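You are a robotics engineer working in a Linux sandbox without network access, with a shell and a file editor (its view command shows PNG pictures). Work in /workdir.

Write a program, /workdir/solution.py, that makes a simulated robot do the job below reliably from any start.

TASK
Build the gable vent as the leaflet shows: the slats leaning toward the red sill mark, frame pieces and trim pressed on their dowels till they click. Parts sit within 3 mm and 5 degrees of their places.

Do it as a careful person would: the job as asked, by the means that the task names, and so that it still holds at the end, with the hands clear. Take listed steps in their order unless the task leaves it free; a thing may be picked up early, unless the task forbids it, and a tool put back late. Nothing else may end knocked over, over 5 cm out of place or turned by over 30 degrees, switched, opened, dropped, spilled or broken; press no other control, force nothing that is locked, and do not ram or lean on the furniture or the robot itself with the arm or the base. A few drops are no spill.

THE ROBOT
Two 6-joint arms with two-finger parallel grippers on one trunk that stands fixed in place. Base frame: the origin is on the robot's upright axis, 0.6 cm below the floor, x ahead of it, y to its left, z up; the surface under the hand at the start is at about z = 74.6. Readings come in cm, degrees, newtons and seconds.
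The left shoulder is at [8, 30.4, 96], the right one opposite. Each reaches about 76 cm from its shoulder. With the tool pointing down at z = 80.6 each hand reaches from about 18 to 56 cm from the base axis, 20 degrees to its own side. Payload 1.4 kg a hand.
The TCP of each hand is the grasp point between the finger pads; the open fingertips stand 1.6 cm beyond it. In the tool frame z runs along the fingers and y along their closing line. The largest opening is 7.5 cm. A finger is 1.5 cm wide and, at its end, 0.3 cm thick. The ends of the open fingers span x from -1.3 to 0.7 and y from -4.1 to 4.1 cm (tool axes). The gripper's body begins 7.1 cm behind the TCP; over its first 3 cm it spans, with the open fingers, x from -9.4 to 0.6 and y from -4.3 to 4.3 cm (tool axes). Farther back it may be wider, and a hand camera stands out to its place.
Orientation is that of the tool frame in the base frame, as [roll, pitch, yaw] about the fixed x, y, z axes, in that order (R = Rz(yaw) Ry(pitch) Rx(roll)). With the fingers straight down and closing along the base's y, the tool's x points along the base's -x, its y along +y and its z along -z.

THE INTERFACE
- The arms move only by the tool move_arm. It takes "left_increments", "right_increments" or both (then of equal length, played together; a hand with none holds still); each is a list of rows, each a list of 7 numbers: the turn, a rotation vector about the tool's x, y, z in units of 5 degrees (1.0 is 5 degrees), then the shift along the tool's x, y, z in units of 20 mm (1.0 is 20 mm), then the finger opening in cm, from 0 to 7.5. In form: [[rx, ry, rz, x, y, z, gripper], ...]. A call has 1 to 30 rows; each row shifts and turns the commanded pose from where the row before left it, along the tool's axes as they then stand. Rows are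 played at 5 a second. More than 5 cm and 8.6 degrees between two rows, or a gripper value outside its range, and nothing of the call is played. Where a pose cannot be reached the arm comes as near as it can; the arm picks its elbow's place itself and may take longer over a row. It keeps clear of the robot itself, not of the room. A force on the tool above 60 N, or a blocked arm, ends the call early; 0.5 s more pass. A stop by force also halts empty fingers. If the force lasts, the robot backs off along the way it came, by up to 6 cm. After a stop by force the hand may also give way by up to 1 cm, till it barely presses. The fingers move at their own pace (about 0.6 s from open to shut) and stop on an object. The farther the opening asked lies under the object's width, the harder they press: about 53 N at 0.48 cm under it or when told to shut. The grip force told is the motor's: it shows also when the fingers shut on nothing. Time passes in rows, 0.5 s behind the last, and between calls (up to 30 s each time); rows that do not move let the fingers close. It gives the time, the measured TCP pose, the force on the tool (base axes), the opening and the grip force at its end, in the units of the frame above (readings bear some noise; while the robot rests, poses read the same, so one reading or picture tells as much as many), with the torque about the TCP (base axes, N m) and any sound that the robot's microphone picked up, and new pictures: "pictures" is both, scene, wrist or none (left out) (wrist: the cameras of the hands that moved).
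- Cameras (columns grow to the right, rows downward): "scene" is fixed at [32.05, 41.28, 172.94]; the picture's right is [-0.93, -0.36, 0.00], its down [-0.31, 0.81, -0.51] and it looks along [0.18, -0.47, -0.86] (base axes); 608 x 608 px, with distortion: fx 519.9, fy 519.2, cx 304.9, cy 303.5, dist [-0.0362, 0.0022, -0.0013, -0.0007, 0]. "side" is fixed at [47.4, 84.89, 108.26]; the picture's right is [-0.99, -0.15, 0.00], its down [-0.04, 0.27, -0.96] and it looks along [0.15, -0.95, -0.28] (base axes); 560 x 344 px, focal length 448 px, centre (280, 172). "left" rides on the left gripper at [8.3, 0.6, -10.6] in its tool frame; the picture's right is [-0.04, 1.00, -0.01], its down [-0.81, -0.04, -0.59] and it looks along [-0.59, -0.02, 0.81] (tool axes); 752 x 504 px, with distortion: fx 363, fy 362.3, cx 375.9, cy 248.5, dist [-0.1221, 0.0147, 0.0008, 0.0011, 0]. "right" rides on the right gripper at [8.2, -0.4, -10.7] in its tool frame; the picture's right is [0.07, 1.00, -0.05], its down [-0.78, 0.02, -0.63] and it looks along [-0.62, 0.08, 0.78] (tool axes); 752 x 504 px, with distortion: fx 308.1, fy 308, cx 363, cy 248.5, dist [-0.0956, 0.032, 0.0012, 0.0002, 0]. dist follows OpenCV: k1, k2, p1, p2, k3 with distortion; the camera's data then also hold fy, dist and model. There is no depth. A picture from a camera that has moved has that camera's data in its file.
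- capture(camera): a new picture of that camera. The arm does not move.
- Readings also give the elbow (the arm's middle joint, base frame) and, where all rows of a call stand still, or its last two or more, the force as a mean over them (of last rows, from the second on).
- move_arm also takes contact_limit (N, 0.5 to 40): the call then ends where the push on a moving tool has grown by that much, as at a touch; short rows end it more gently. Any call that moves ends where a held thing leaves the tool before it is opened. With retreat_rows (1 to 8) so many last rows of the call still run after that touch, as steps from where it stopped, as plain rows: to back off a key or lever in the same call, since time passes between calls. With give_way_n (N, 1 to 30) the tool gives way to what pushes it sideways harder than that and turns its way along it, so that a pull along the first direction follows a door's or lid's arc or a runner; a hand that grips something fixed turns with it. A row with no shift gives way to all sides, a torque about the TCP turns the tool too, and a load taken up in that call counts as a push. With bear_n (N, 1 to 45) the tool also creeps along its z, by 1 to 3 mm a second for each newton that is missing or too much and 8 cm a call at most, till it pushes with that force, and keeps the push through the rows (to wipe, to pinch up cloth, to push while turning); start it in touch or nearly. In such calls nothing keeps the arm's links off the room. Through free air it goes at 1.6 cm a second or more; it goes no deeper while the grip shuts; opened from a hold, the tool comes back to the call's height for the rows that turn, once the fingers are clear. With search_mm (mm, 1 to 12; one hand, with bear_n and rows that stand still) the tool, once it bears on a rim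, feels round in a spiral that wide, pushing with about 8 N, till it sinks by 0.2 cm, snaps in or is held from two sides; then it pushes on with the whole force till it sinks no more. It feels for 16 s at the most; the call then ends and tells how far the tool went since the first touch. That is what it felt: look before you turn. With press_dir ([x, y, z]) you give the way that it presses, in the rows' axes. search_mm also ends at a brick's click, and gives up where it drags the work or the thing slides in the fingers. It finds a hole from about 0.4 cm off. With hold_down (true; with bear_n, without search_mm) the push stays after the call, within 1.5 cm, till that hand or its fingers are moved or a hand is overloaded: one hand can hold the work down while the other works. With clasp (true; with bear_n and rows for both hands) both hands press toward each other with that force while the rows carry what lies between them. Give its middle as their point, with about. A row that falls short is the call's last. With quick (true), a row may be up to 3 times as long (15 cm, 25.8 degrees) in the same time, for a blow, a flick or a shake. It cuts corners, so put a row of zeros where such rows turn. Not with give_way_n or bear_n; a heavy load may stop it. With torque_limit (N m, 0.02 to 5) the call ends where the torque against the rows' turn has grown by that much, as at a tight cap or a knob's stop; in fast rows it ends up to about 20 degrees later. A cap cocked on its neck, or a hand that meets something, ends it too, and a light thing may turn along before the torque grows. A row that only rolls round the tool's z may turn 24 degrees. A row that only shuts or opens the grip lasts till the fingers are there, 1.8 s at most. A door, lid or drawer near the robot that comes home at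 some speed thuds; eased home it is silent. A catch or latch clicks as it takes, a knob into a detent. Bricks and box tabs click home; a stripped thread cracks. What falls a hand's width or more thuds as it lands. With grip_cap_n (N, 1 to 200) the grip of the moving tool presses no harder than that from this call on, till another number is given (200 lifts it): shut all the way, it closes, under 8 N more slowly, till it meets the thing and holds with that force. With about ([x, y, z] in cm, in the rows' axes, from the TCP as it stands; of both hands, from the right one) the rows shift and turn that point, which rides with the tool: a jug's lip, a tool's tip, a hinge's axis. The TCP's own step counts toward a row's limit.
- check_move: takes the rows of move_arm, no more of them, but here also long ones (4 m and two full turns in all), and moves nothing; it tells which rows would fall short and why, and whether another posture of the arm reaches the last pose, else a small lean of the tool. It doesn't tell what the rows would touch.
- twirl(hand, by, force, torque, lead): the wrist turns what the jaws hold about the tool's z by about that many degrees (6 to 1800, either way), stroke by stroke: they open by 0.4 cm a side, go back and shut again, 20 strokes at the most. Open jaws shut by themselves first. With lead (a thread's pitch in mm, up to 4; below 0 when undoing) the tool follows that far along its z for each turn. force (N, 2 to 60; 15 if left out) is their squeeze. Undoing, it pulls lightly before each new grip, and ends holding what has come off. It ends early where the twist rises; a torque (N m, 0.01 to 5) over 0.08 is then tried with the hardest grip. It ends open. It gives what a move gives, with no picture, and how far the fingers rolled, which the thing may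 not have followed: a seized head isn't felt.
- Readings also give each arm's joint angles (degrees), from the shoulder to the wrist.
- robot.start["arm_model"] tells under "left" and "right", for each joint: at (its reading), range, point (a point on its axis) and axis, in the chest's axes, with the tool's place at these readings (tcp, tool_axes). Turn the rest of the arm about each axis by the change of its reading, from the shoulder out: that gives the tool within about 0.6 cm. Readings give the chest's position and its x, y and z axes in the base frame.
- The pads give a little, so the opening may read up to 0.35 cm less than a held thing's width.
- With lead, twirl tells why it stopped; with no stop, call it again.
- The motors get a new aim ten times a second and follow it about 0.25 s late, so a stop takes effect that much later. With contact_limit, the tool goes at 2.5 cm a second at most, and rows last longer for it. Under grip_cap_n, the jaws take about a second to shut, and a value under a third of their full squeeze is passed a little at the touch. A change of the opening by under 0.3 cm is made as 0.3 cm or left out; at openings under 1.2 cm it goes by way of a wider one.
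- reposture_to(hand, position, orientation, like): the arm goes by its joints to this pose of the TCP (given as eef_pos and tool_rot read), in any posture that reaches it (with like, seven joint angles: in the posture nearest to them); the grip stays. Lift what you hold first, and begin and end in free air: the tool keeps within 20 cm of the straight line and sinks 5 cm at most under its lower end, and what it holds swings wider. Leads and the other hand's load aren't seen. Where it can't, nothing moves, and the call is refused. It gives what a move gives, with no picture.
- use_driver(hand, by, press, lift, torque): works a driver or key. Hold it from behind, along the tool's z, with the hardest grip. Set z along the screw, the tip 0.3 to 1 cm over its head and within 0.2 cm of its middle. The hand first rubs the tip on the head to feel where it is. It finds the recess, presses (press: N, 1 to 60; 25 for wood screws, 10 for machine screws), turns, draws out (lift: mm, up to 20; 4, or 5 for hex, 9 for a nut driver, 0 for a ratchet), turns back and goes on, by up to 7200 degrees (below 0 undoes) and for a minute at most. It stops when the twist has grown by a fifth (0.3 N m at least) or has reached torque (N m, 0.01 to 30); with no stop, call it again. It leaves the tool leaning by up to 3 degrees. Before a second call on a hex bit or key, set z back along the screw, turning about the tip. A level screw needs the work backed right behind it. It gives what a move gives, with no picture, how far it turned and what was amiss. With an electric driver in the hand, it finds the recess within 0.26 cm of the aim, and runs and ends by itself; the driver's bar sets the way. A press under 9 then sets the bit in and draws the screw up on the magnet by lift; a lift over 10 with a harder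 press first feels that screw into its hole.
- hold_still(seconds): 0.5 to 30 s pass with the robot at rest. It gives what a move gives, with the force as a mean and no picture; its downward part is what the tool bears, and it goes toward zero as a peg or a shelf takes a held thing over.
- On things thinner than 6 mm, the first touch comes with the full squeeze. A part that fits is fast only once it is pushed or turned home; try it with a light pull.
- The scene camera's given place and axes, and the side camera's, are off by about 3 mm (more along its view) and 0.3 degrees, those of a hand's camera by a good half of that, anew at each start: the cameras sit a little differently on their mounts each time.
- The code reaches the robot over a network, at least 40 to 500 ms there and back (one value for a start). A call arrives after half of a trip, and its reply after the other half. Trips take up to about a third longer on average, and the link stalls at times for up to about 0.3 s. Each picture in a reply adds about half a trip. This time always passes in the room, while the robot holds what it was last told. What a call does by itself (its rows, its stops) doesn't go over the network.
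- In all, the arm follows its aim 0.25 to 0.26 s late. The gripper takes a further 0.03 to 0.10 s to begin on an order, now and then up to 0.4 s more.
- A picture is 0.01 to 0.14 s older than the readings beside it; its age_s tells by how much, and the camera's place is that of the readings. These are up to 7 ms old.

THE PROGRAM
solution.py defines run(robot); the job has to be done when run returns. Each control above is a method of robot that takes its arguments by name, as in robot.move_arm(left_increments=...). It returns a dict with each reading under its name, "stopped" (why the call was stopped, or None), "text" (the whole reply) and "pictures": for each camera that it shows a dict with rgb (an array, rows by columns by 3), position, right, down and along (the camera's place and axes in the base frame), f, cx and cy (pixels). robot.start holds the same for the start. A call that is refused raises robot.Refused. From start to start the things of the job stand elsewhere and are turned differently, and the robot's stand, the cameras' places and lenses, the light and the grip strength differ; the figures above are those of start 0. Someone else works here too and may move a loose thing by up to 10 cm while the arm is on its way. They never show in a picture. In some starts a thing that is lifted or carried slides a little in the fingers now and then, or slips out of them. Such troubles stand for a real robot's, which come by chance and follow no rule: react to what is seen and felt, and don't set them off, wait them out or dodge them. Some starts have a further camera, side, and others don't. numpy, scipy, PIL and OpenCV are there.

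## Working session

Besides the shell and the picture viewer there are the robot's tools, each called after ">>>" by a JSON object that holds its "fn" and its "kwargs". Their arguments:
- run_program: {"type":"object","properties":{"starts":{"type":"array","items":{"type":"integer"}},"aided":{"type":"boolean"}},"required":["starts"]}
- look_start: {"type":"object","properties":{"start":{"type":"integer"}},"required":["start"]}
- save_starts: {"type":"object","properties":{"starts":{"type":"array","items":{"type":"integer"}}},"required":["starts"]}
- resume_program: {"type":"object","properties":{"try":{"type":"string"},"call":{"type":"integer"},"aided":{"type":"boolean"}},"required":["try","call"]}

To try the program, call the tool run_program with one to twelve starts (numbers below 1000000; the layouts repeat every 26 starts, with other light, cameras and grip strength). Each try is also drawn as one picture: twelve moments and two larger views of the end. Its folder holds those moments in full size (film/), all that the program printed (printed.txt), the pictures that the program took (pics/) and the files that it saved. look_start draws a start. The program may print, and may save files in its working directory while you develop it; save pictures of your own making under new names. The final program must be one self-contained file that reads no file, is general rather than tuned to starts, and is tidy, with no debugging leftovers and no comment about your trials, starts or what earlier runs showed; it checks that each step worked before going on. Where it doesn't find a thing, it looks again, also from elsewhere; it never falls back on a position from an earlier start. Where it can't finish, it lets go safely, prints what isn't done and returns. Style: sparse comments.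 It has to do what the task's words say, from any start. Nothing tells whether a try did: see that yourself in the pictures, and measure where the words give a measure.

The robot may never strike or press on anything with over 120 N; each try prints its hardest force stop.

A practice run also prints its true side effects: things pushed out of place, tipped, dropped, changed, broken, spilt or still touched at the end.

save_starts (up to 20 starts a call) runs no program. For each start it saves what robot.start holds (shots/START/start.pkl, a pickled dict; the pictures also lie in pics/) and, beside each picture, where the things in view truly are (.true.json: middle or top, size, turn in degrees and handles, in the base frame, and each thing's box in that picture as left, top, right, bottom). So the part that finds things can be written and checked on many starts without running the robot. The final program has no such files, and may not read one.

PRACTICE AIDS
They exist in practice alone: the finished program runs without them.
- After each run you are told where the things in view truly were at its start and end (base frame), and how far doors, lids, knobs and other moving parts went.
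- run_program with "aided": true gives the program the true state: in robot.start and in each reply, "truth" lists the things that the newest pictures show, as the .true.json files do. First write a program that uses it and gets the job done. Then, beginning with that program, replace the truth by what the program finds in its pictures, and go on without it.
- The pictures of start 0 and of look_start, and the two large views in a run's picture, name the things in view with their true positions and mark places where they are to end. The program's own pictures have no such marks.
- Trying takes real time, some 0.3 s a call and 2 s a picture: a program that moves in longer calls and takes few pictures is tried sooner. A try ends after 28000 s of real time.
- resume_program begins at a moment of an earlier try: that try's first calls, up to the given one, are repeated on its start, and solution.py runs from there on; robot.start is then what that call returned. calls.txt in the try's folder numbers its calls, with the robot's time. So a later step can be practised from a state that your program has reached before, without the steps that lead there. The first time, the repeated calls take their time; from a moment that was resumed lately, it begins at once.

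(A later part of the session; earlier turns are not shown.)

```bash
cd /workdir && cat src/a_geometry.py src/b_shapes.py
```

```text
"""Builds the gable vent: jambs, rails, slats, long trims, short trims. Units: cm, degrees, newtons."""
import contextlib
import copy
import itertools

import cv2
import numpy as np
from scipy.ndimage import grey_erosion
from scipy.spatial.transform import Rotation

# ---------------------------------------------------------------- geometry

X, Y, Z = np.eye(3)
SIDE = {"left": 1, "right": -1}
OTHER = {"left": "right", "right": "left"}


def shift(p):
    p = np.asarray(p, float)
    T = np.tile(np.eye(4), p.shape[:-1] + (1, 1))
    T[..., :3, 3] = p
    return T


def turn(axis, angle):
    a = np.radians(np.asarray(angle, float))
    i, j = {"x": (1, 2), "y": (2, 0), "z": (0, 1)}[axis]
    T = np.tile(np.eye(4), a.shape + (1, 1))
    T[..., i, i] = T[..., j, j] = np.cos(a)
    T[..., j, i] = np.sin(a)
    T[..., i, j] = -np.sin(a)
    return T


def inv(T):
    out = np.array(T)
    out[..., :3, :3] = np.swapaxes(T[..., :3, :3], -1, -2)
    out[..., :3, 3] = -np.einsum("...ji,...j->...i", T[..., :3, :3], T[..., :3, 3])
    return out


def apply(T, points):
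    if T.ndim == 2:
        return np.asarray(points, float) @ T[:3, :3].T + T[:3, 3]
    return points @ np.swapaxes(T[..., :3, :3], -1, -2) + T[..., None, :3, 3]


def norm(v):
    return np.linalg.norm(v, axis=-1)


def unit(v):
    return v / (norm(v)[..., None] + 1e-12)


def twist(d, pivot=(0, 0, 0)):
    """Motion by a rotation vector d[:3] about the pivot and a shift d[3:6]."""
    T = np.eye(4)
    T[:3, :3] = Rotation.from_rotvec(d[:3], degrees=True).as_matrix()
    T[:3, 3] = np.asarray(d[3:6]) + pivot - T[:3, :3] @ pivot
    return T


def between(A, B):
    """The twist about A's origin that takes pose A to pose B."""
    w = Rotation.from_matrix(B[..., :3, :3] @ np.swapaxes(A[..., :3, :3], -1, -2)).as_rotvec(degrees=True)
    return np.concatenate([w, B[..., :3, 3] - A[..., :3, 3]], -1)


def apart(A, B):
    d = between(A, B)
    return norm(d[..., 3:]), norm(d[..., :3])


def line(A, B, cm=2.0, degrees=7.0):
    d = between(A, B)
    n = int(max(1, np.ceil(norm(d[3:]) / cm), np.ceil(norm(d[:3]) / degrees)))
    return np.array([twist(d * k / n, A[:3, 3]) @ A for k in range(1, n + 1)])


def spread(degrees, cm, axes=None):
    """Square root of a twist's covariance, from its deviations along the axes of a pose."""
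    S = np.diag(np.r_[np.ones(3) * degrees, np.ones(3) * cm])
    return S if axes is None else np.kron(np.eye(2), axes[:3, :3]) @ S


def carry(pose, pivot):
    """Turns a twist in a pose's own axes into one about the pivot in base axes."""
    R = pose[:3, :3]
    return np.block([[R, 0 * R], [np.radians(np.cross(R.T, pivot - pose[:3, 3]).T), R]])


def grid(*ranges):
    return np.array(list(itertools.product(*ranges)), float)


def heading(v):
    return np.degrees(np.arctan2(v[..., 1], v[..., 0]))


def wrap(angle):
    return (angle + 180) % 360 - 180


def ramp(value, zero, one):
    return np.clip((value - zero) / (one - zero), 0, 1)


def in_batches(function, items, size):
    return np.concatenate([function(some) for some in np.array_split(items, len(items) // size + 1)])


# ---------------------------------------------------------------- arm kinematics

DOWN = turn("y", 180)
UPPER_ARM, FOREARM, WRIST, TOOL = 26.4, (24.5, 0, 6.0), 7.4, (-4.4, 0, -16.63)
JOINT_LOW = np.array([-100, -60, -64, -178, -88, -118.0])
JOINT_HIGH = np.array([100, 118, 85, -2, 88, 118.0])
LINK_WEIGHTS = [((0, 0, 0), 0), ((0, 0, 13), 10), ((12, 0, 5), 10), ((0, 0, -3), 4), ((0, 0, -2), 4), ((0, 0, -7), 7)]


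def shoulder(side):
    return np.array([6.0, 30.0 * SIDE[side], 96.0])


def links(side, q):
    """Poses of the six joints and the tool."""
    q = np.asarray(q, float)
    steps = [shoulder(side), (2, 0, 0), (0, 0, UPPER_ARM), FOREARM, (0, 0, -WRIST), (0, 0, 0)]
    T, out = np.eye(4), []
    for k, (step, axis) in enumerate(zip(steps, "zyyyxz")):
        T = T @ shift(step) @ turn(axis, q[..., k])
        out.append(T)
    return out + [T @ shift(TOOL) @ DOWN]


def forward(side, q):
    return links(side, q)[-1]


def inverse(side, T):
    R = (T @ DOWN)[..., :3, :3]
    w = T[..., :3, 3] - R @ np.array(TOOL) - shoulder(side)
    swing = heading(w)
    R = turn("z", -swing)[..., :3, :3] @ R
    pitch = np.arctan2(R[..., 0, 2], R[..., 2, 2])
    lean = -np.arcsin(np.clip(R[..., 1, 2], -1, 1))
    roll = np.arctan2(R[..., 1, 0], R[..., 1, 1])
    out, up = norm(w[..., :2]) - 2 + WRIST * np.sin(pitch), w[..., 2] + WRIST * np.cos(pitch)
    a, b, d = UPPER_ARM, norm(FOREARM), np.hypot(out, up)
    bend = np.arccos(np.clip((d * d - a * a - b * b) / (2 * a * b), -1, 1)) - np.maximum(d - a - b, 0) / 10
    lift = np.arctan2(out, up) - np.arccos(np.clip((d * d + a * a - b * b) / (2 * a * d), -1, 1))
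    elbow = bend - np.arctan2(FOREARM[0], FOREARM[2])
    return np.stack([swing, *np.degrees([lift, elbow, pitch - lift - elbow, lean, roll])], -1)


def slack(q):
    """Degrees left to the nearest joint limit, of which those of a straightening elbow count for little."""
    return np.minimum((q - JOINT_LOW) * (1, 1, 0.35, 1, 1, 1), JOINT_HIGH - q).min(-1)


def screws(side, q, pivot):
    """The twist about the pivot that a degree of each joint makes; a column for each joint."""
    joints = links(side, q)
    axes = np.stack([T[..., :3, k] for T, k in zip(joints, (2, 1, 1, 1, 0, 2))], -2)
    levers = np.stack([pivot - T[..., :3, 3] for T in joints[:6]], -2)
    return np.swapaxes(np.concatenate([axes, np.radians(np.cross(axes, levers))], -1), -1, -2)


def own_load(side, q):
    """The torques (N m) that the arm's weight puts on its joints."""
    joints, weight, moment, torques = links(side, q), 0, 0, []
    for T, k, (centre, newtons) in zip(joints[5::-1], (2, 0, 1, 1, 1, 2), LINK_WEIGHTS[::-1]):
        weight, moment = weight + newtons, moment + newtons * (T[..., :3, :3] @ centre + T[..., :3, 3])
        torques.append((np.cross(Z, moment - weight * T[..., :3, 3]) * T[..., :3, k]).sum(-1) / 100)
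    return np.stack(torques[::-1], -1)


# ---------------------------------------------------------------- the kit, at its nominal size

FRAME, WINDOW, WINDOW_DEPTH = (10.99, 14.0, 0.555), (6.95, 10.61), 0.82
SILL_MARK = (2.335, 12.845, 13.81)
JAMB, RAIL, SLAT = (1.12, 12.625, 2.325), (0.928, 6.854, 2.325), (0.36, 7.36, 2.5)
LONG_TRIM, SHORT_TRIM, BEAD = (1.86, 13.56, 0.725), (1.86, 6.395, 0.725), (0.37, 0.25)
BOARD, SIGN = (12.61, 14.95, 0.374), (4.62, 0.24, 1.95)
JAMB_DOWEL, RAIL_DOWEL, JAMB_INSET = (8.32, 9.37), (4.21, 11.71), 0.288
DOWEL_RADIUS, DOWEL_HEIGHT, DOWEL_CHAMFER, HOLE_RADIUS = 0.35, 1.0, 0.12, 0.384
SLOT_PITCH, SLOT_DEPTH, SLOT_HALF, SLOT_FLARE, LEAN = 4.024, 0.58, 0.503, 0.178, 35.0
KIT = {"frame": 1, "board": 2, "left jamb": 1, "right jamb": 1, "rail": 2, "slat": 5, "long trim": 2, "short trim": 2}
CORNERS = grid((-1, 1), (-1, 1), (-1, 1))


class Shape:
    """The boxes that a thing fills and the edges that it shows. x runs across it, y along it, z up."""

    def __init__(self, material, half, flips=""):
        self.material, self.half = material, np.array(half, float)
        self.flips = np.array([np.eye(4)] + [turn(axis, 180) for axis in flips])
        self.boxes, self.dowels, self.holes, self.samples = [], [], [], []
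        # Which material shows where, in units of half, and what share of it is enough.
        self.patches = [(material, grid((-0.7, 0, 0.7), np.linspace(-0.92, 0.92, 9), (-0.6, 0.6)), 0.85)]

    def edge(self, a, b, face=(0, 0, 0), other_face=(0, 0, 0), weight=1.0):
        a, b = np.array(a, float), np.array(b, float)
        length = norm(b - a)
        n = max(1, int(length / 0.25))
        self.samples.append([[*(a + t * (b - a)), *((b - a) / n), *face, *other_face, weight, min(t, 1 - t) * length]
                             for t in (np.arange(n) + 0.5) / n])

    def box(self, centre, half, skip=lambda middle: False, coloured=True):
        centre, half = np.array(centre, float), np.array(half, float)
        self.boxes.append([centre, half])
        for k, s, t in itertools.product(range(3), (-1, 1), (-1, 1)):
            along, u, v = np.roll(np.eye(3), -k, 0)
            middle = s * u + t * v
            if not skip(middle):
                ends = (centre + (middle + end * along) * half for end in (-1, 1))
                self.edge(*ends, -s * u * coloured, -t * v * coloured)

    def hole(self, centre):
        self.holes.append(centre)
        self.samples.append([[*(centre + HOLE_RADIUS * out), *(np.cross(Z, out) * 0.2), *out, 0, 0, 0, 2.5, 0.08]
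                             for out in turn("z", range(0, 360, 30))[:, :3, 0]])

    def finish(self):
        s, self.lines = np.vstack(self.samples), np.concatenate([[k] * len(run) for k, run in enumerate(self.samples)])
        self.points, self.steps, self.faces = s[:, :3], s[:, 3:6], s[:, 6:12].reshape(-1, 2, 3)
        self.weights, self.room = s[:, 12], s[:, 13]
        self.boxes = np.array(self.boxes)
        self.dowels, self.holes = (np.reshape(p, (-1, 3)) for p in (self.dowels, self.holes))
        a = np.radians(np.arange(0, 360, 15))
        rings = [(DOWEL_RADIUS, 0), (DOWEL_RADIUS, DOWEL_HEIGHT - 2 * DOWEL_CHAMFER),
                 (DOWEL_RADIUS - DOWEL_CHAMFER, DOWEL_HEIGHT)]
        self.dowel_rings = np.array([np.c_[r * np.cos(a), r * np.sin(a), 0 * a + z] for r, z in rings])
        pin = np.array([DOWEL_RADIUS, DOWEL_RADIUS, DOWEL_HEIGHT / 2])
        self.solids = np.array([*self.boxes, *([p + pin * Z, pin] for p in self.dowels)])
        skin = grid(*(np.linspace(-1, 1, int(h / 0.7) + 2) for h in self.half))
        self.hull = np.vstack([skin[(abs(skin) == 1).sum(1) > 1] * self.half, self.dowels + DOWEL_HEIGHT * Z])
        return self

    def scaled(self, size):
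        shape = copy.copy(self)
        for name in ("half", "points", "steps", "room", "boxes", "dowels", "holes", "dowel_rings", "solids", "hull"):
            setattr(shape, name, getattr(self, name) * size)
        return shape


def frame_shape():
    (w, l, t), (ww, wl), (mark, inner, outer) = FRAME, WINDOW, SILL_MARK
    s = Shape("pine", FRAME)
    s.box((0, 0, 0), FRAME)
    s.boxes = [[(0, 0, -WINDOW_DEPTH / 2), (ww, wl, t - WINDOW_DEPTH / 2)]]
    for k in (-1, 1):
        s.boxes += [[(k * (w + ww) / 2, 0, 0), ((w - ww) / 2, l, t)], [(0, k * (l + wl) / 2, 0), (ww, (l - wl) / 2, t)]]
        for a, b, out in (((k * ww, -wl), (k * ww, wl), k * X), ((-ww, k * wl), (ww, k * wl), k * Y)):
            s.edge((*a, t), (*b, t), out)
            s.edge((*a, t - WINDOW_DEPTH), (*b, t - WINDOW_DEPTH), weight=0.3)
        s.dowels += [(k * x, j * y, t) for x, y in (JAMB_DOWEL, RAIL_DOWEL) for j in (-1, 1)]
        s.edge((k * mark, -inner, t), (k * mark, -outer, t), k * X, weight=2)
    s.edge((-mark, -inner, t), (mark, -inner, t), Y, weight=2)
    s.patches = [("screen", grid(np.linspace(-0.8, 0.8, 4) * ww, np.linspace(-0.85, 0.85, 6) * wl, [0]) / FRAME, 0.7),
                 ("red", grid(np.linspace(-0.9, 0.9, 12) * mark, [-(inner + outer) / 2], [t]) / FRAME, 0.4)]
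    return s.finish()


def jamb_shape(inward):
    t, l, h = JAMB
    s = Shape("pine", JAMB)
    s.box((0, 0, 0), JAMB, skip=lambda m: m[0] == inward and m[2] != 0)
    x, floor, slope, back = inward * t, inward * (t - SLOT_DEPTH), np.tan(np.radians(LEAN)), -inward * X
    top, bottom = [-l], [-l]
    for y in SLOT_PITCH * np.arange(-2, 3):
        for k in (-1, 1):
            wall = y + k * SLOT_HALF
            top.append(wall - h * slope + k * SLOT_FLARE)
            bottom.append(wall + h * slope)
            s.edge((x, bottom[-1], -h), (x, wall - (h - 0.8) * slope, h - 0.8), k * Y)
            s.edge((x, top[-1], h), (floor, top[-1], h), k * Y)
        s.edge((floor, top[-2], h), (floor, top[-1], h), back)
    for ends, z in ((top + [l], h), (bottom + [l], -h)):
        for a, b in zip(ends[::2], ends[1::2]):
            s.edge((x, a, z), (x, b, z), back, -np.sign(z) * Z)
    for k in (-1, 1):
        s.dowels.append((-inward * JAMB_INSET, k * JAMB_DOWEL[1], h))
        s.hole((-inward * JAMB_INSET, k * JAMB_DOWEL[1], -h))
    return s.finish()


def rail_shape():
    s = Shape("pine", RAIL, "z")
    s.box((0, 0, 0), RAIL)
    for k in (-1, 1):
        s.dowels.append((0, k * RAIL_DOWEL[0], RAIL[2]))
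        s.hole((0, k * RAIL_DOWEL[0], -RAIL[2]))
    return s.finish()


def slat_shape():
    s = Shape("cedar", SLAT, "zxy")
    s.box((0, 0, 0), SLAT)
    return s.finish()


def trim_shape(half, hole):
    (w, l, h), inner, bead = half, half[0] - BEAD[0], BEAD[1]
    s = Shape("white", half, "z")
    s.box((0, 0, -bead / 2), (w, l, h - bead / 2), skip=lambda m: m[2] == 1)
    for k in (-1, 1):
        s.boxes.append([(k * (w + inner) / 2, 0, h - bead / 2), ((w - inner) / 2, l, bead / 2)])
        s.edge((k * w, -l, h), (k * w, l, h), -k * X, -Z)
        s.edge((-inner, k * l, h - bead), (inner, k * l, h - bead), -k * Y, -Z)
    for z, k in itertools.product((-h, h - bead), (-1, 1)):
        s.hole((0, k * hole, z))
    return s.finish()


def board_shape():
    s = Shape("green", BOARD)
    s.box((0, 0, 0), BOARD)
    s.box((0, BOARD[1] - SIGN[1], BOARD[2] + SIGN[2]), SIGN, coloured=False)
    s.patches = [("green", grid(*[np.linspace(-0.93, 0.93, 9)] * 2, [1]), 0.3)]
    return s.finish()


SHAPES = {"frame": frame_shape(), "board": board_shape(), "left jamb": jamb_shape(1), "right jamb": jamb_shape(-1),
          "rail": rail_shape(), "slat": slat_shape(), "long trim": trim_shape(LONG_TRIM, JAMB_DOWEL[1]),
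          "short trim": trim_shape(SHORT_TRIM, RAIL_DOWEL[0])}


class Seat:
    """A part's place on the frame, whose sill is at -y."""

    def __init__(self, name, kind, place, attitude=np.eye(4)):
        self.name, self.kind, self.place, self.attitude, self.part = name, kind, np.array(place), attitude, None

    def local(self, size):
        return shift(self.place * size) @ self.attitude


def leaflet():
    low, high = FRAME[2] + JAMB[2], FRAME[2] + 2 * JAMB[2] + LONG_TRIM[2]
    across, sides, ends = turn("z", 90), (("left", -1), ("right", 1)), (("head", 1), ("sill", -1))
    return [*(Seat(f"{n} jamb", f"{n} jamb", (k * (JAMB_DOWEL[0] - JAMB_INSET), 0, low)) for n, k in sides),
            *(Seat(f"{n} rail", "rail", (0, k * RAIL_DOWEL[1], low), across) for n, k in ends),
            *(Seat(f"slat {k + 3}", "slat", (0, k * SLOT_PITCH, low), turn("x", LEAN) @ across) for k in range(2, -3, -1)),
            *(Seat(f"{n} trim", "long trim", (k * JAMB_DOWEL[0], 0, high)) for n, k in sides),
            *(Seat(f"{n} trim", "short trim", (0, k * RAIL_DOWEL[1], high), across) for n, k in ends)]


class Thing:
    def __init__(self, kind, shape, pose):
        self.kind, self.shape, self.pose = kind, shape, pose

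    @property
    def middle(self):
        return self.pose[:3, 3]

    def at(self, pose):
        return Thing(self.kind, self.shape, pose)


def box_distance(points, solids):
    out = abs(points[..., None, :] - solids[:, 0]) - solids[:, 1]
    return (norm(np.maximum(out, 0)) + np.minimum(out.max(-1), 0)).min(-1)
```

```bash
cd /workdir && cat src/c_vision.py src/e_world.py
```

```text
# ---------------------------------------------------------------- pictures

OPPONENT = np.array([[0.3, 0.5, 0.2], [1.1, -1.1, 0], [0.45, 0.45, -0.9]], np.float32)
LINE_ERROR = 0.45  # pixels


def lookup(image, uv):
    """Bilinear samples of an image at any array of pixel positions."""
    flat = np.asarray(uv, np.float32).reshape(-1, 2)
    padded = np.zeros((len(flat) // 512 * 512 + 512, 2), np.float32)
    padded[:len(flat)] = flat
    out = cv2.remap(image, padded.reshape(-1, 512, 2), None, cv2.INTER_LINEAR, borderMode=cv2.BORDER_REPLICATE)
    return out.reshape(len(padded), -1)[:len(flat)].reshape(np.shape(uv)[:-1] + image.shape[2:]).astype(np.float32)


def likeness(material, rgb):
    """From 0 to 1: how well colours suit a material."""
    r, g, b = np.moveaxis(np.log(rgb + 12), -1, 0)
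    red, yellow, glare = r - g, g - b, ramp(rgb[..., 0], 215, 250)
    if material == "any":
        return np.ones_like(red)
    if material == "green":
        return ramp(red, -0.02, -0.1)
    if material == "screen":
        return ramp(rgb[..., 1], 170, 110) * ramp(abs(red), 0.25, 0.14) * ramp(yellow, 0.25, 0.12)
    if material == "red":
        return ramp(red, 0.3, 0.55)
    if material == "cedar":
        return ramp(red - 0.25 * yellow, 0.1, 0.2)
    if material == "white":
        shade = ramp(rgb[..., 1], 170, 120)
        return ramp(abs(red) - 0.08 * shade, 0.17, 0.11) * ramp(yellow - 0.12 * shade, 0.17, 0.08) * ramp(rgb[..., 1], 35, 70)
    return ramp(red, -0.1, -0.02) * ramp(red, 0.38, 0.27) * ramp(yellow + 0.05 * glare, 0.02, 0.09)


class View:
    """A picture with its camera; `blocked` marks the pixels that the robot covers."""

    def __init__(self, picture):
        smooth = cv2.GaussianBlur(np.asarray(picture["rgb"], np.float32), (0, 0), 0.7)
        self.rgb, self.gain, self.size = np.uint8(smooth + 0.49), 1, np.array(smooth.shape[1::-1])
        self.focal = np.array([picture["f"], picture.get("fy", picture["f"])])
        self.centre = np.array([picture["cx"], picture["cy"]])
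        self.dist = np.array(picture.get("dist", np.zeros(5)), float)
        self.pose = shift(picture["position"])
        self.pose[:3, :3] = Rotation.from_matrix(np.transpose([picture[k] for k in ("right", "down", "along")])).as_matrix()
        self.widest = 1.3 * norm(self.size / 2 / self.focal)
        self.blocked = np.zeros(self.rgb.shape[:2], np.uint8)
        colour = 100 * smooth @ OPPONENT.T
        self.light = np.uint16(cv2.GaussianBlur(colour[..., 0], (0, 0), 3) + 4000)
        self.slopes = [np.int16(cv2.Scharr(colour, cv2.CV_32F, *d, scale=1 / 32)) for d in ((1, 0), (0, 1))]
        self.grain = float(np.percentile(norm(self.slopes[0][::3, ::3]), 35))

    @property
    def eye(self):
        return self.pose[:3, 3]

    def project(self, points):
        p = (points - self.eye) @ self.pose[:3, :3]
        depth = np.maximum(p[..., 2], 1e-2)
        x, y = p[..., 0] / depth, p[..., 1] / depth
        k1, k2, p1, p2, k3 = self.dist
        near = x * x + y * y < self.widest ** 2
        r = np.where(near, x * x + y * y, self.widest ** 2)
        gain = 1 + r * (k1 + r * (k2 + r * k3))
        u = x * gain + near * (2 * p1 * x * y + p2 * (r + 2 * x * x))
        v = y * gain + near * (2 * p2 * x * y + p1 * (r + 2 * y * y))
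        return np.clip(np.stack([u, v], -1) * self.focal + self.centre, -4000, 4000)

    def rays(self, uv):
        flat = seen = (uv - self.centre) / self.focal
        for _ in range(10):
            rays = np.concatenate([flat, np.ones_like(flat[..., :1])], -1) @ self.pose[:3, :3].T
            flat = flat + seen - (self.project(self.eye + rays) - self.centre) / self.focal
        return rays

    def free(self, uv, border=3):
        inside = ((uv > border) & (uv < self.size - 1 - border)).all(-1)
        px = np.clip(np.rint(uv).astype(int), 0, self.size - 1)
        return inside & (self.blocked[px[..., 1], px[..., 0]] == 0)

    def sees(self, points, things):
        seen = self.free(self.project(points))
        for thing in things if seen.any() else ():
            back = inv(thing.pose)
            eye, index = apply(back, self.eye), np.flatnonzero(seen)
            rays = apply(back, points[index]) - eye
            near = norm(np.cross(unit(rays), eye)) < norm(thing.shape.half)
            index, rays = index[near], rays[near] + 1e-9
            for centre, half in thing.shape.boxes:
                a, b = (centre - half + 0.012 - eye) / rays, (centre + half - 0.012 - eye) / rays
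                enter, leave = np.minimum(a, b).max(1), np.maximum(a, b).min(1)
                seen[index[(enter < leave) & (enter < 1) & (leave > 0)]] = False
        return seen

    def likeness(self, material, uv):
        return likeness(material, lookup(self.rgb, uv) * self.gain)


def outline(view, thing, others, spacing):
    """Visible edge samples: place, picture normal, weight, half length in pixels, which sides show the thing, line."""
    shape, R = thing.shape, thing.pose[:3, :3]
    points = apply(thing.pose, shape.points)
    uv = view.project(points)
    run = view.project(points + shape.steps @ R.T) - uv
    share = np.minimum(norm(run) * np.maximum(shape.weights, 1) / spacing, 1) * view.free(uv) * (norm(points - view.eye) > 5)
    facing = np.einsum("nfk,nk->nf", shape.faces, unit(points - view.eye) @ R).max(1)
    share *= (facing > 0.08) | ~shape.faces[:, 1].any(1)
    index = np.flatnonzero(np.diff(np.floor(np.r_[0, np.cumsum(share)] + 0.5)))
    index = index[view.sees(points[index], [thing, *others])]
    points, uv, run = points[index], uv[index], run[index]
    normal = unit(run[:, ::-1] * (1, -1))
    inward = np.einsum("nfk,nk->nf", view.project(points[:, None] + shape.faces[index] @ R.T * 0.5) - uv[:, None], normal)
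    sides = np.stack([(inward < -0.8).any(1), (inward > 0.8).any(1)], 1)
    reach = np.minimum(shape.room[index] * norm(run) / norm(shape.steps[index]) * 0.7, 4)
    found = [(points, normal, np.minimum(shape.weights[index], 1), reach, sides, shape.lines[index])]
    for k, foot in enumerate(shape.dowels):
        rings = apply(thing.pose, foot + shape.dowel_rings)
        across = 2 * shape.dowel_rings[0, 0, 0] * view.focal[0] / norm(rings[0, 0] - view.eye)
        if across < 5 or not view.sees(rings.mean(1)[1:], [thing, *others]).all():
            continue
        flat = view.project(rings)
        up = np.radians(heading(flat[2].mean(0) - flat[0].mean(0)))
        a = up + np.radians([90, 270, 90, 270, 0, 180, 45, 135, 225, 315][:10 if across > 12 else 6])
        normal = np.c_[np.cos(a), np.sin(a)]
        best = (flat.reshape(-1, 2) @ normal.T).argmax(0)
        points = rings.reshape(-1, 3)[best]
        k4 = best[:4] % rings.shape[1]
        points[:4] = rings[0, k4] + (rings[1, k4] - rings[0, k4]) * np.array([0.3, 0.3, 0.7, 0.7])[:, None]
        keep = view.sees(points, [thing, *others])
        n = keep.sum()
        found.append((points[keep], normal[keep], np.ones(n), np.full(n, across / 10), np.zeros((n, 2), bool), [-1 - k] * n))
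    return [np.concatenate(column) for column in zip(*found)]


class Edges:
    """The picture's edges near a model's outline: per sample, a few offsets along the normal with their strengths."""

    def __init__(self, views, things, others, pivot, root, spacing, widest):
        rows = []
        for view, thing in itertools.product(views, things):
            rest = [t for t in (*things, *others) if t is not thing]
            points, normal, weight, reach, sides, lines = outline(view, thing, rest, spacing)
            if not len(points):
                continue
            uv = view.project(points)
            slope = np.einsum("nak,nk->na", view.project(points[:, None] + 0.01 * np.eye(3)) - uv[:, None], normal) * 100
            arm = points - pivot
            jacobian = np.c_[np.radians(np.cross(arm, slope)), slope, (arm * slope).sum(1)]
            span = int(np.clip(2.5 * np.percentile(norm(jacobian[:, :len(root)] @ root), 90) + 3, 4, widest))
            offset, strength = self.search(view, thing.shape.material, uv, normal, reach, sides, span)
            rows.append((jacobian, weight, offset, strength, slope, lines + 1000 * len(rows)))
        self.count = sum(len(r[0]) for r in rows)
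        if self.count:
            self.jacobian, self.weight, self.offset, self.strength, self.slope, lines = map(np.concatenate, zip(*rows))
            self.firsts = np.flatnonzero(np.diff(lines, prepend=np.inf))

    @staticmethod
    def search(view, material, uv, normal, reach, sides, span, keep=7):
        tangent = normal[:, ::-1] * (1, -1)
        steps = np.arange(-span - 1, span + 2)
        spots = uv[:, None] + steps[:, None] * normal[:, None]
        taps = spots + (np.linspace(-1, 1, 3)[:, None, None] * reach[:, None] * tangent)[:, :, None]
        gx, gy = (lookup(g, taps).mean(0) for g in view.slopes)
        across, along = (norm(gx * d[:, 0, None, None] + gy * d[:, 1, None, None]) for d in (normal, tangent))
        before, here, after = across[:, :-2], across[:, 1:-1], across[:, 2:]
        clear = np.maximum(here - 1.2 * along[:, 1:-1] - 0.6 * view.grain, 0) * ((here > before) & (here >= after))
        clear = clear / (clear + 0.012 * lookup(view.light, spots[:, 1:-1]))
        offset = steps[1:-1] + np.clip(0.5 * (after - before) / np.maximum(2 * here - before - after, 1e-6), -0.5, 0.5)
        for side, k in zip(sides.T, (-2, 2)):
            like = view.likeness(material, spots[side, 1:-1] + k * normal[side, None])
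            clear[side] *= 0.25 + 0.75 * like
        best = np.argsort(-clear, 1)[:, :keep]
        return np.take_along_axis(offset, best, 1), np.take_along_axis(clear, best, 1)

    def match(self, moved, blur):
        return self.strength * np.exp(-0.5 * ((self.offset - moved[:, None]) / blur) ** 2)

    def score(self, moved, blur):
        return self.weight @ self.match(moved, blur).max(1)

    def explore(self, J, home, count):
        """Good starting points among many random draws from the prior."""
        draws = np.random.default_rng(0).normal(size=(count, J.shape[1])) * np.linspace(0.3, 1.4, count)[:, None] + home
        blur = np.clip(np.median(norm(J)) / 3, 1.2, 4)
        steps = np.arange(-45, 46)
        table = (self.strength[:, :, None] * np.exp(-0.5 * ((self.offset[:, :, None] - steps) / blur) ** 2)).max(1)
        cells = np.clip(np.rint(draws @ J.T).astype(int) + 45, 0, 90)
        scores = table[np.arange(len(J)), cells] @ self.weight - ((draws - home) ** 2).sum(1) / 2
        return draws[np.argsort(-scores)[:8]], blur

    def equations(self, J, w, aim):
        """Normal equations, allowing that each line as a whole is seen a little off its place."""
        rows = np.c_[J, aim]
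        sums = np.add.reduceat(rows.T * w, self.firsts, 1)
        both = (rows.T * w) @ rows - sums / (np.add.reduceat(w, self.firsts) + LINE_ERROR ** -2) @ sums.T
        return both[:-1, :-1], both[:-1, -1]

    def descend(self, J, home, u, blurs):
        for blur in blurs:
            match = self.match(J @ u, blur)
            total = match.sum(1)
            aim = (match * self.offset).sum(1) / (total + 1e-9)
            w = self.weight * total / (total + 0.15) / max(blur, 0.8) ** 2
            info, pull = self.equations(J, w, aim)
            u = np.linalg.solve(info + np.eye(len(u)), pull + home)
        return self.score(J @ u, 1.0) - ((u - home) ** 2).sum() / 2, u, w, aim


def joinery(view, thing, others):
    """Evidence, for or against, that dowels stick out and holes gape where a thing has them."""
    points, normal, _, reach, _, lines = outline(view, thing, others, 9)
    steep, pins, total = unit(view.eye - thing.middle) @ thing.pose[:3, 2], lines < 0, 0.0
    if pins.any():
        inside = np.tile((True, False), (pins.sum(), 1))
        offset, strength = Edges.search(view, "pine", view.project(points[pins]), normal[pins], reach[pins], inside, 4)
        total += ((strength * np.exp(-offset ** 2 / 6)).max(1) - 0.25).sum() / 6 * ramp(abs(steep), 0.8, 0.55)
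    for hole in thing.shape.holes:
        ring = apply(thing.pose, hole + np.vstack([0 * Z, 0.65 * turn("z", range(0, 360, 60))[:, :3, 0]]))
        if -steep * view.focal[0] / norm(ring[0] - view.eye) > 5 and view.sees(ring, [thing, *others]).all():
            light = lookup(view.rgb, view.project(ring)).mean(1) + 1
            total += np.clip(1 - 2.7 * light[0] / np.median(light[1:]), -0.3, 0.7)
    return total


def agreement(met):
    """From 0 to 1, out of how much was met and how much was looked for: of a whole outline, and of its ends."""
    return min(met[0, 0] / (met[0, 1] + 2), 1.35 * (met[1, 0] + 2) / (met[1, 1] + 3))


class Fit:
    """Moves things as one body, within the prior `root`, till their outlines meet the pictures' edges.

    A seventh row of root lets their size change. info and pull are the normal equations for a further twist and
    change of size."""

    def __init__(self, views, things, others, root, pivot=None, spacing=7, draws=1500, rounds=3, fine=False):
        pivot = things[0].middle if pivot is None else pivot
        others = [t for t in others if t not in things]
        u = np.zeros(root.shape[1])
        self.motion, self.growth = np.eye(4), 0.0
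        for k in range(fine, fine + rounds):
            moved = [Thing(t.kind, t.shape.scaled(1 + self.growth), self.motion @ t.pose) for t in things]
            edges = Edges(views, moved, others, apply(self.motion, pivot), root, spacing * (1 if k else 1.5),
                          (40, 7, 4)[min(k, 2)])
            if edges.count < 8:
                self.met = np.zeros((2, 2))
                break
            J = edges.jacobian[:, :len(root)] @ root
            starts, blurs = [0 * u], [2, 1.5, 1, 0.8, 0.7] if k < 2 else [0.8, 0.7, 0.6]
            if k == 0 and draws:
                more, blur = edges.explore(J, -u, draws)
                starts, blurs = starts + list(more), np.geomspace(1.5 * blur, 1, 8)
            _, step, w, aim = max((edges.descend(J, -u, start, blurs) for start in starts), key=lambda r: r[0])
            u = u + step
            self.motion, self.growth = twist(root @ u, pivot), sum(root[6:] @ u)
            weights = edges.weight * (unit(edges.slope) @ moved[0].pose[:3, 1]) ** [[0], [2]]
            self.met = np.c_[weights @ edges.match(J @ step, 1.0).max(1), weights.sum(1)]
            self.info, self.pull = edges.equations(edges.jacobian, w, aim - J @ step)
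        self.pose, self.quality, self.count = self.motion @ things[0].pose, agreement(self.met), self.met[0, 1]


# ---------------------------------------------------------------- the work table as it is believed to be

# The robot's platform, mast and shoulders, as boxes.
TRUNK = np.array([[(0, 0, 82), (16, 45, 5.5)], [(0, 0, 130), (5, 5, 45)], *([shoulder(side), (6.5, 7, 7)] for side in SIDE)])
SCREEN_TINT = (0.99, 1, 1.035)
SIGHTING_FLOOR = np.diag([0.05, 0.05, 0.05, 0.012, 0.012, 0.012, 0.001]) ** 2


class Sighting:
    """What one picture tells about one body's pose relative to the camera."""

    def __init__(self, world, view, body, fit):
        self.world, self.view, self.body, self.size = world, view, body, world.size
        self.quality, self.count, self.relative = fit.quality, fit.count, inv(view.pose) @ fit.pose
        axes = np.eye(7)
        axes[:6, :6] = spread(1, 1, fit.pose)
        info, pull = 1.5 * axes.T @ fit.info @ axes, 1.5 * axes.T @ fit.pull
        soften = np.linalg.inv(np.eye(7) + info @ SIGHTING_FLOOR)
        values, vectors = np.linalg.eigh(soften @ info)
        values = np.sqrt(np.maximum(values, 1e-6))
        self.scale, self.residual = (vectors * values).T, vectors.T @ soften @ pull / values

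    def __call__(self):
        camera, pose = self.view.camera, self.body.pose
        J = spread(1, 1, pose).T @ (self.body.jacobian(pose[:3, 3]) - camera.jacobian(pose[:3, 3]))
        off = np.r_[between(np.eye(4), inv(pose) @ camera.pose @ self.relative), self.size - self.world.size]
        return self.scale @ np.vstack([J, self.world.rows[0]]), self.residual + self.scale @ off


class World:
    def __init__(self, start):
        self.belief, self.size, self.table, self.shapes = Belief(), 1.02, 74.5, {}
        self.rows = self.belief.enrol(np.diag([0.04, 1.0]), self.correct)
        self.correct(np.zeros(2))
        self.arms = {side: Arm(self.belief, side, start) for side in SIDE}
        self.overhead = Placed(self.belief)
        self.overhead.put(View(start["pictures"]["scene"]).pose, 0.3, (0.3, 0.3, 0.6))
        self.bodies = [Body(self.belief, kind, self.shapes) for kind, count in KIT.items() for _ in range(count)]
        # The arms stay short of what may stand behind the farthest thing of the kit.
        self.edge, self.farthest, self.gains = None, 62, {}
        self.frame, self.boards, self.parts = self.bodies[0], self.bodies[1:3], self.bodies[3:]

    def correct(self, step):
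        self.size, self.table = self.size + step[0], self.table + step[1]
        self.shapes.update({kind: shape.scaled(self.size) for kind, shape in SHAPES.items()})

    def known(self, *but):
        return [body for body in self.bodies if body.local is not None and body not in but]

    def stack(self, body):
        return [body, *(b for b in self.known() if b.parent is body)]

    def other(self, arm):
        return self.arms[OTHER[arm.side]]

    def seat_pose(self, seat):
        return self.frame.pose @ seat.local(self.size)

    def over_frame(self, part):
        return (abs(apply(inv(self.frame.pose) @ part.pose, part.shape.hull)) < self.frame.shape.half - 1)[:, :2].all(1).any()

    def inland(self, points):
        """How far points lie behind the table's near edge."""
        return points[..., :2] @ self.edge[:2] - self.edge[2]

    def lay_flat(self, body):
        """Takes in that a body lies on the table."""
        def measure():
            J, up = body.jacobian(body.middle), body.pose[:3, 2]
            half = body.shape.half[2]
            H = np.array([J[0], J[1], J[5] - self.rows[1] - half * self.rows[0]])
            z = np.array([np.degrees(up[1]), -np.degrees(up[0]), self.table + half - body.middle[2]])
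            return H / 0.02, z / 0.02
        self.belief.learn([measure])

    def view(self, name, picture):
        view = View(picture)
        view.arm = self.arms.get(name)
        view.camera = view.arm.camera if view.arm else self.overhead
        view.pose, view.q = view.camera.pose, view.arm and view.arm.q
        view.gain = self.gains.get(view.camera, 1)
        for arm in self.arms.values():
            block(view, arm.hulls(), 5 if arm is view.arm else 2)
        return view

    def balance_colours(self, views):
        """Takes each camera's colour cast out, going by the frame's grey screen."""
        points, others = apply(self.frame.pose, self.frame.shape.patches[0][1] * self.frame.shape.half), self.known(self.frame)
        for camera in {view.camera for view in views} - set(self.gains):
            own = [view for view in views if view.camera is camera]
            greys = np.vstack([lookup(view.rgb, view.project(points))[view.sees(points, others)] for view in own])
            if len(greys) > 8:
                self.gains[camera] = np.clip(np.median(greys[:, 1:2] / (greys + 0.1), 0) * SCREEN_TINT, 0.8, 1.25)
                for view in own:
                    view.gain = self.gains[camera]

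    def together(self, body, anchor):
        root, vent = self.belief.root(body.jacobian(body.middle) - anchor.jacobian(body.middle)), self.stack(self.frame)
        return (body in vent) == (anchor in vent) and np.linalg.norm(root[:3]) / 20 + np.linalg.norm(root[3:]) < 0.3

    def study(self, views, focus=None):
        """Matches the bodies to each picture, group by rigid group, then the one in focus to all pictures at once."""
        for view in views:
            if view.arm:
                view.arm.visit(view.q)
            view.pose, view.met = view.camera.pose, {}
            still = {body: body.at(body.pose) for body in self.known()}
            shown = {body: outline(view, thing, [t for t in still.values() if t is not thing], 7)[2].sum()
                     for body, thing in still.items() if body is not focus}
            waiting = sorted((body for body in shown if shown[body] >= 12), key=shown.get, reverse=True)
            while waiting:
                groups = [[b for b in waiting if self.together(b, anchor)] for anchor in waiting[:4]]
                group = max(groups, key=lambda bodies: sum(map(shown.get, bodies)))
                waiting = [body for body in waiting if body not in group]
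                self.sight([view], group)
        if focus:
            self.sight(views, [focus], focus.parent is not self.frame)
        for arm in self.arms.values():
            arm.visit(arm.q)

    def sight(self, views, group, restless=False):
        pivot = np.mean([body.middle for body in group], 0)
        roots = [self.belief.root(group[0].jacobian(pivot) - view.camera.jacobian(pivot)) for view in views]
        root = np.hstack([max(roots, key=np.linalg.norm), spread(0.1, 0.04)])
        things, others = [b.at(b.pose) for b in group], [b.at(b.pose) for b in self.known(*group)]
        whole, sightings = None, []
        for widen in (0.9, 4):
            if whole is None or whole.quality < (0.65 if restless else 0.45):
                draws = int(np.clip(1500 * np.linalg.norm(root[:3]) * widen, 300, 9000))
                fit = Fit(views, things, others, root * widen, pivot, draws=draws)
                whole = fit if whole is None or fit.quality > whole.quality + 0.08 else whole
        things = [t.at(whole.motion @ t.pose) for t in things]
        for view, (body, thing) in itertools.product(views, zip(group, things)):
            fit = Fit([view], [thing], things + others, spread(0.4, 0.08), draws=0, rounds=1, fine=True)
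            view.met[body] = fit.met
            if min(whole.quality, fit.quality) > 0.36 and fit.count >= 12:
                sightings.append(Sighting(self, view, body, fit))
        surprises = [self.belief.surprise(*sighting()) for sighting in sightings if sighting.quality > 0.5]
        if restless and max(surprises, default=0) > 6:
            group[0].doubt(3, 0.5)
        elif group[0] in self.stack(self.frame) and whole.count > 100 and min(surprises, default=0) > 5:
            self.frame.doubt((0, 0, 3), (1, 1, 0))
        sightings = [sighting for sighting in sightings if self.belief.surprise(*sighting()) < 9]
        if sightings:
            self.belief.learn(sightings)
        for view in views:
            view.pose = view.camera.pose

    def trace(self, views, body, starts, least, degrees, cm, axes=None):
        """Seeks a body and what rides on it from each of several starting poses, and tells whether it was found."""
        group = self.stack(body)
        others, root = [b.at(b.pose) for b in self.known(*group)], spread(degrees, cm, axes)
        fits = [Fit(views, [b.at(pose @ inv(body.pose) @ b.pose) for b in group], others, root, spacing=9) for pose in starts]
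        best = max(fits, key=lambda fit: fit.quality * fit.count / (fit.count + 15))
        if best.quality > least:
            body.put(best.pose, np.divide(degrees, 5), np.divide(cm, 5), body.parent, axes)
        return best.quality > least

    def set_right(self, views, part):
        """Turns a part's believed pose over if its dowels show on the other side, and tells whether it did."""
        others = [b.at(b.pose) for b in self.known(part)]
        for view in views if len(part.shape.dowels) == 2 and not part.fixed else ():
            if part in view.met and agreement(view.met[part]) > 0.5:
                for_it, against = (joinery(view, part.at(pose), others) for pose in part.pose @ turn("x", (0, 180)))
                part.right_way_up = min(part.right_way_up + for_it - against, 1.5)
        if part.right_way_up > -0.15:
            return False
        part.put(part.pose @ turn("x", 180), 1, 0.1, part.parent)
        part.right_way_up *= -1
        return True

    def clearance(self, points, radii, things):
        """For each cloud of balls, its gap to the bounds of the work space, then to each thing; 3 cm at most."""
        radii = np.broadcast_to(radii, points.shape[:-1])
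        gaps = np.full((len(points), len(things) + 1), 3.0)
        floor = np.minimum(np.minimum(points[..., 2] - self.table, self.farthest - points[..., 0]) - radii, 3)
        close = points[..., 0] < 27
        floor[close] = np.minimum(floor[close], box_distance(points[close], TRUNK) - radii[close] - 0.5)
        gaps[:, 0] = floor.min(1)
        low, high = (points - radii[..., None]).min(1) - 3, (points + radii[..., None]).max(1) + 3
        for k, thing in enumerate(things, 1):
            pose, solids = thing.pose, thing.shape.solids
            corners = apply(pose, (solids[:, None, 0] + CORNERS * solids[:, None, 1]).reshape(-1, 3))
            clouds = np.flatnonzero(((low < corners.max(0)) & (high > corners.min(0))).all(1))
            i, j = np.nonzero(points[clouds, :, 2] - radii[clouds] < corners[:, 2].max() + 3)
            i = clouds[i]
            local = apply(inv(pose), points[i, j])
            near = (abs(local) - (abs(solids[:, 0]) + solids[:, 1]).max(0)).max(1) - radii[i, j] < 3
            np.minimum.at(gaps[:, k], i[near], box_distance(local[near], solids) - radii[i, j][near])
        return gaps

    def hand_clearance(self, tools, width, things):
        return self.clearance(hand_points(tools, width), HAND_SKIN[:, 3], things)
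```

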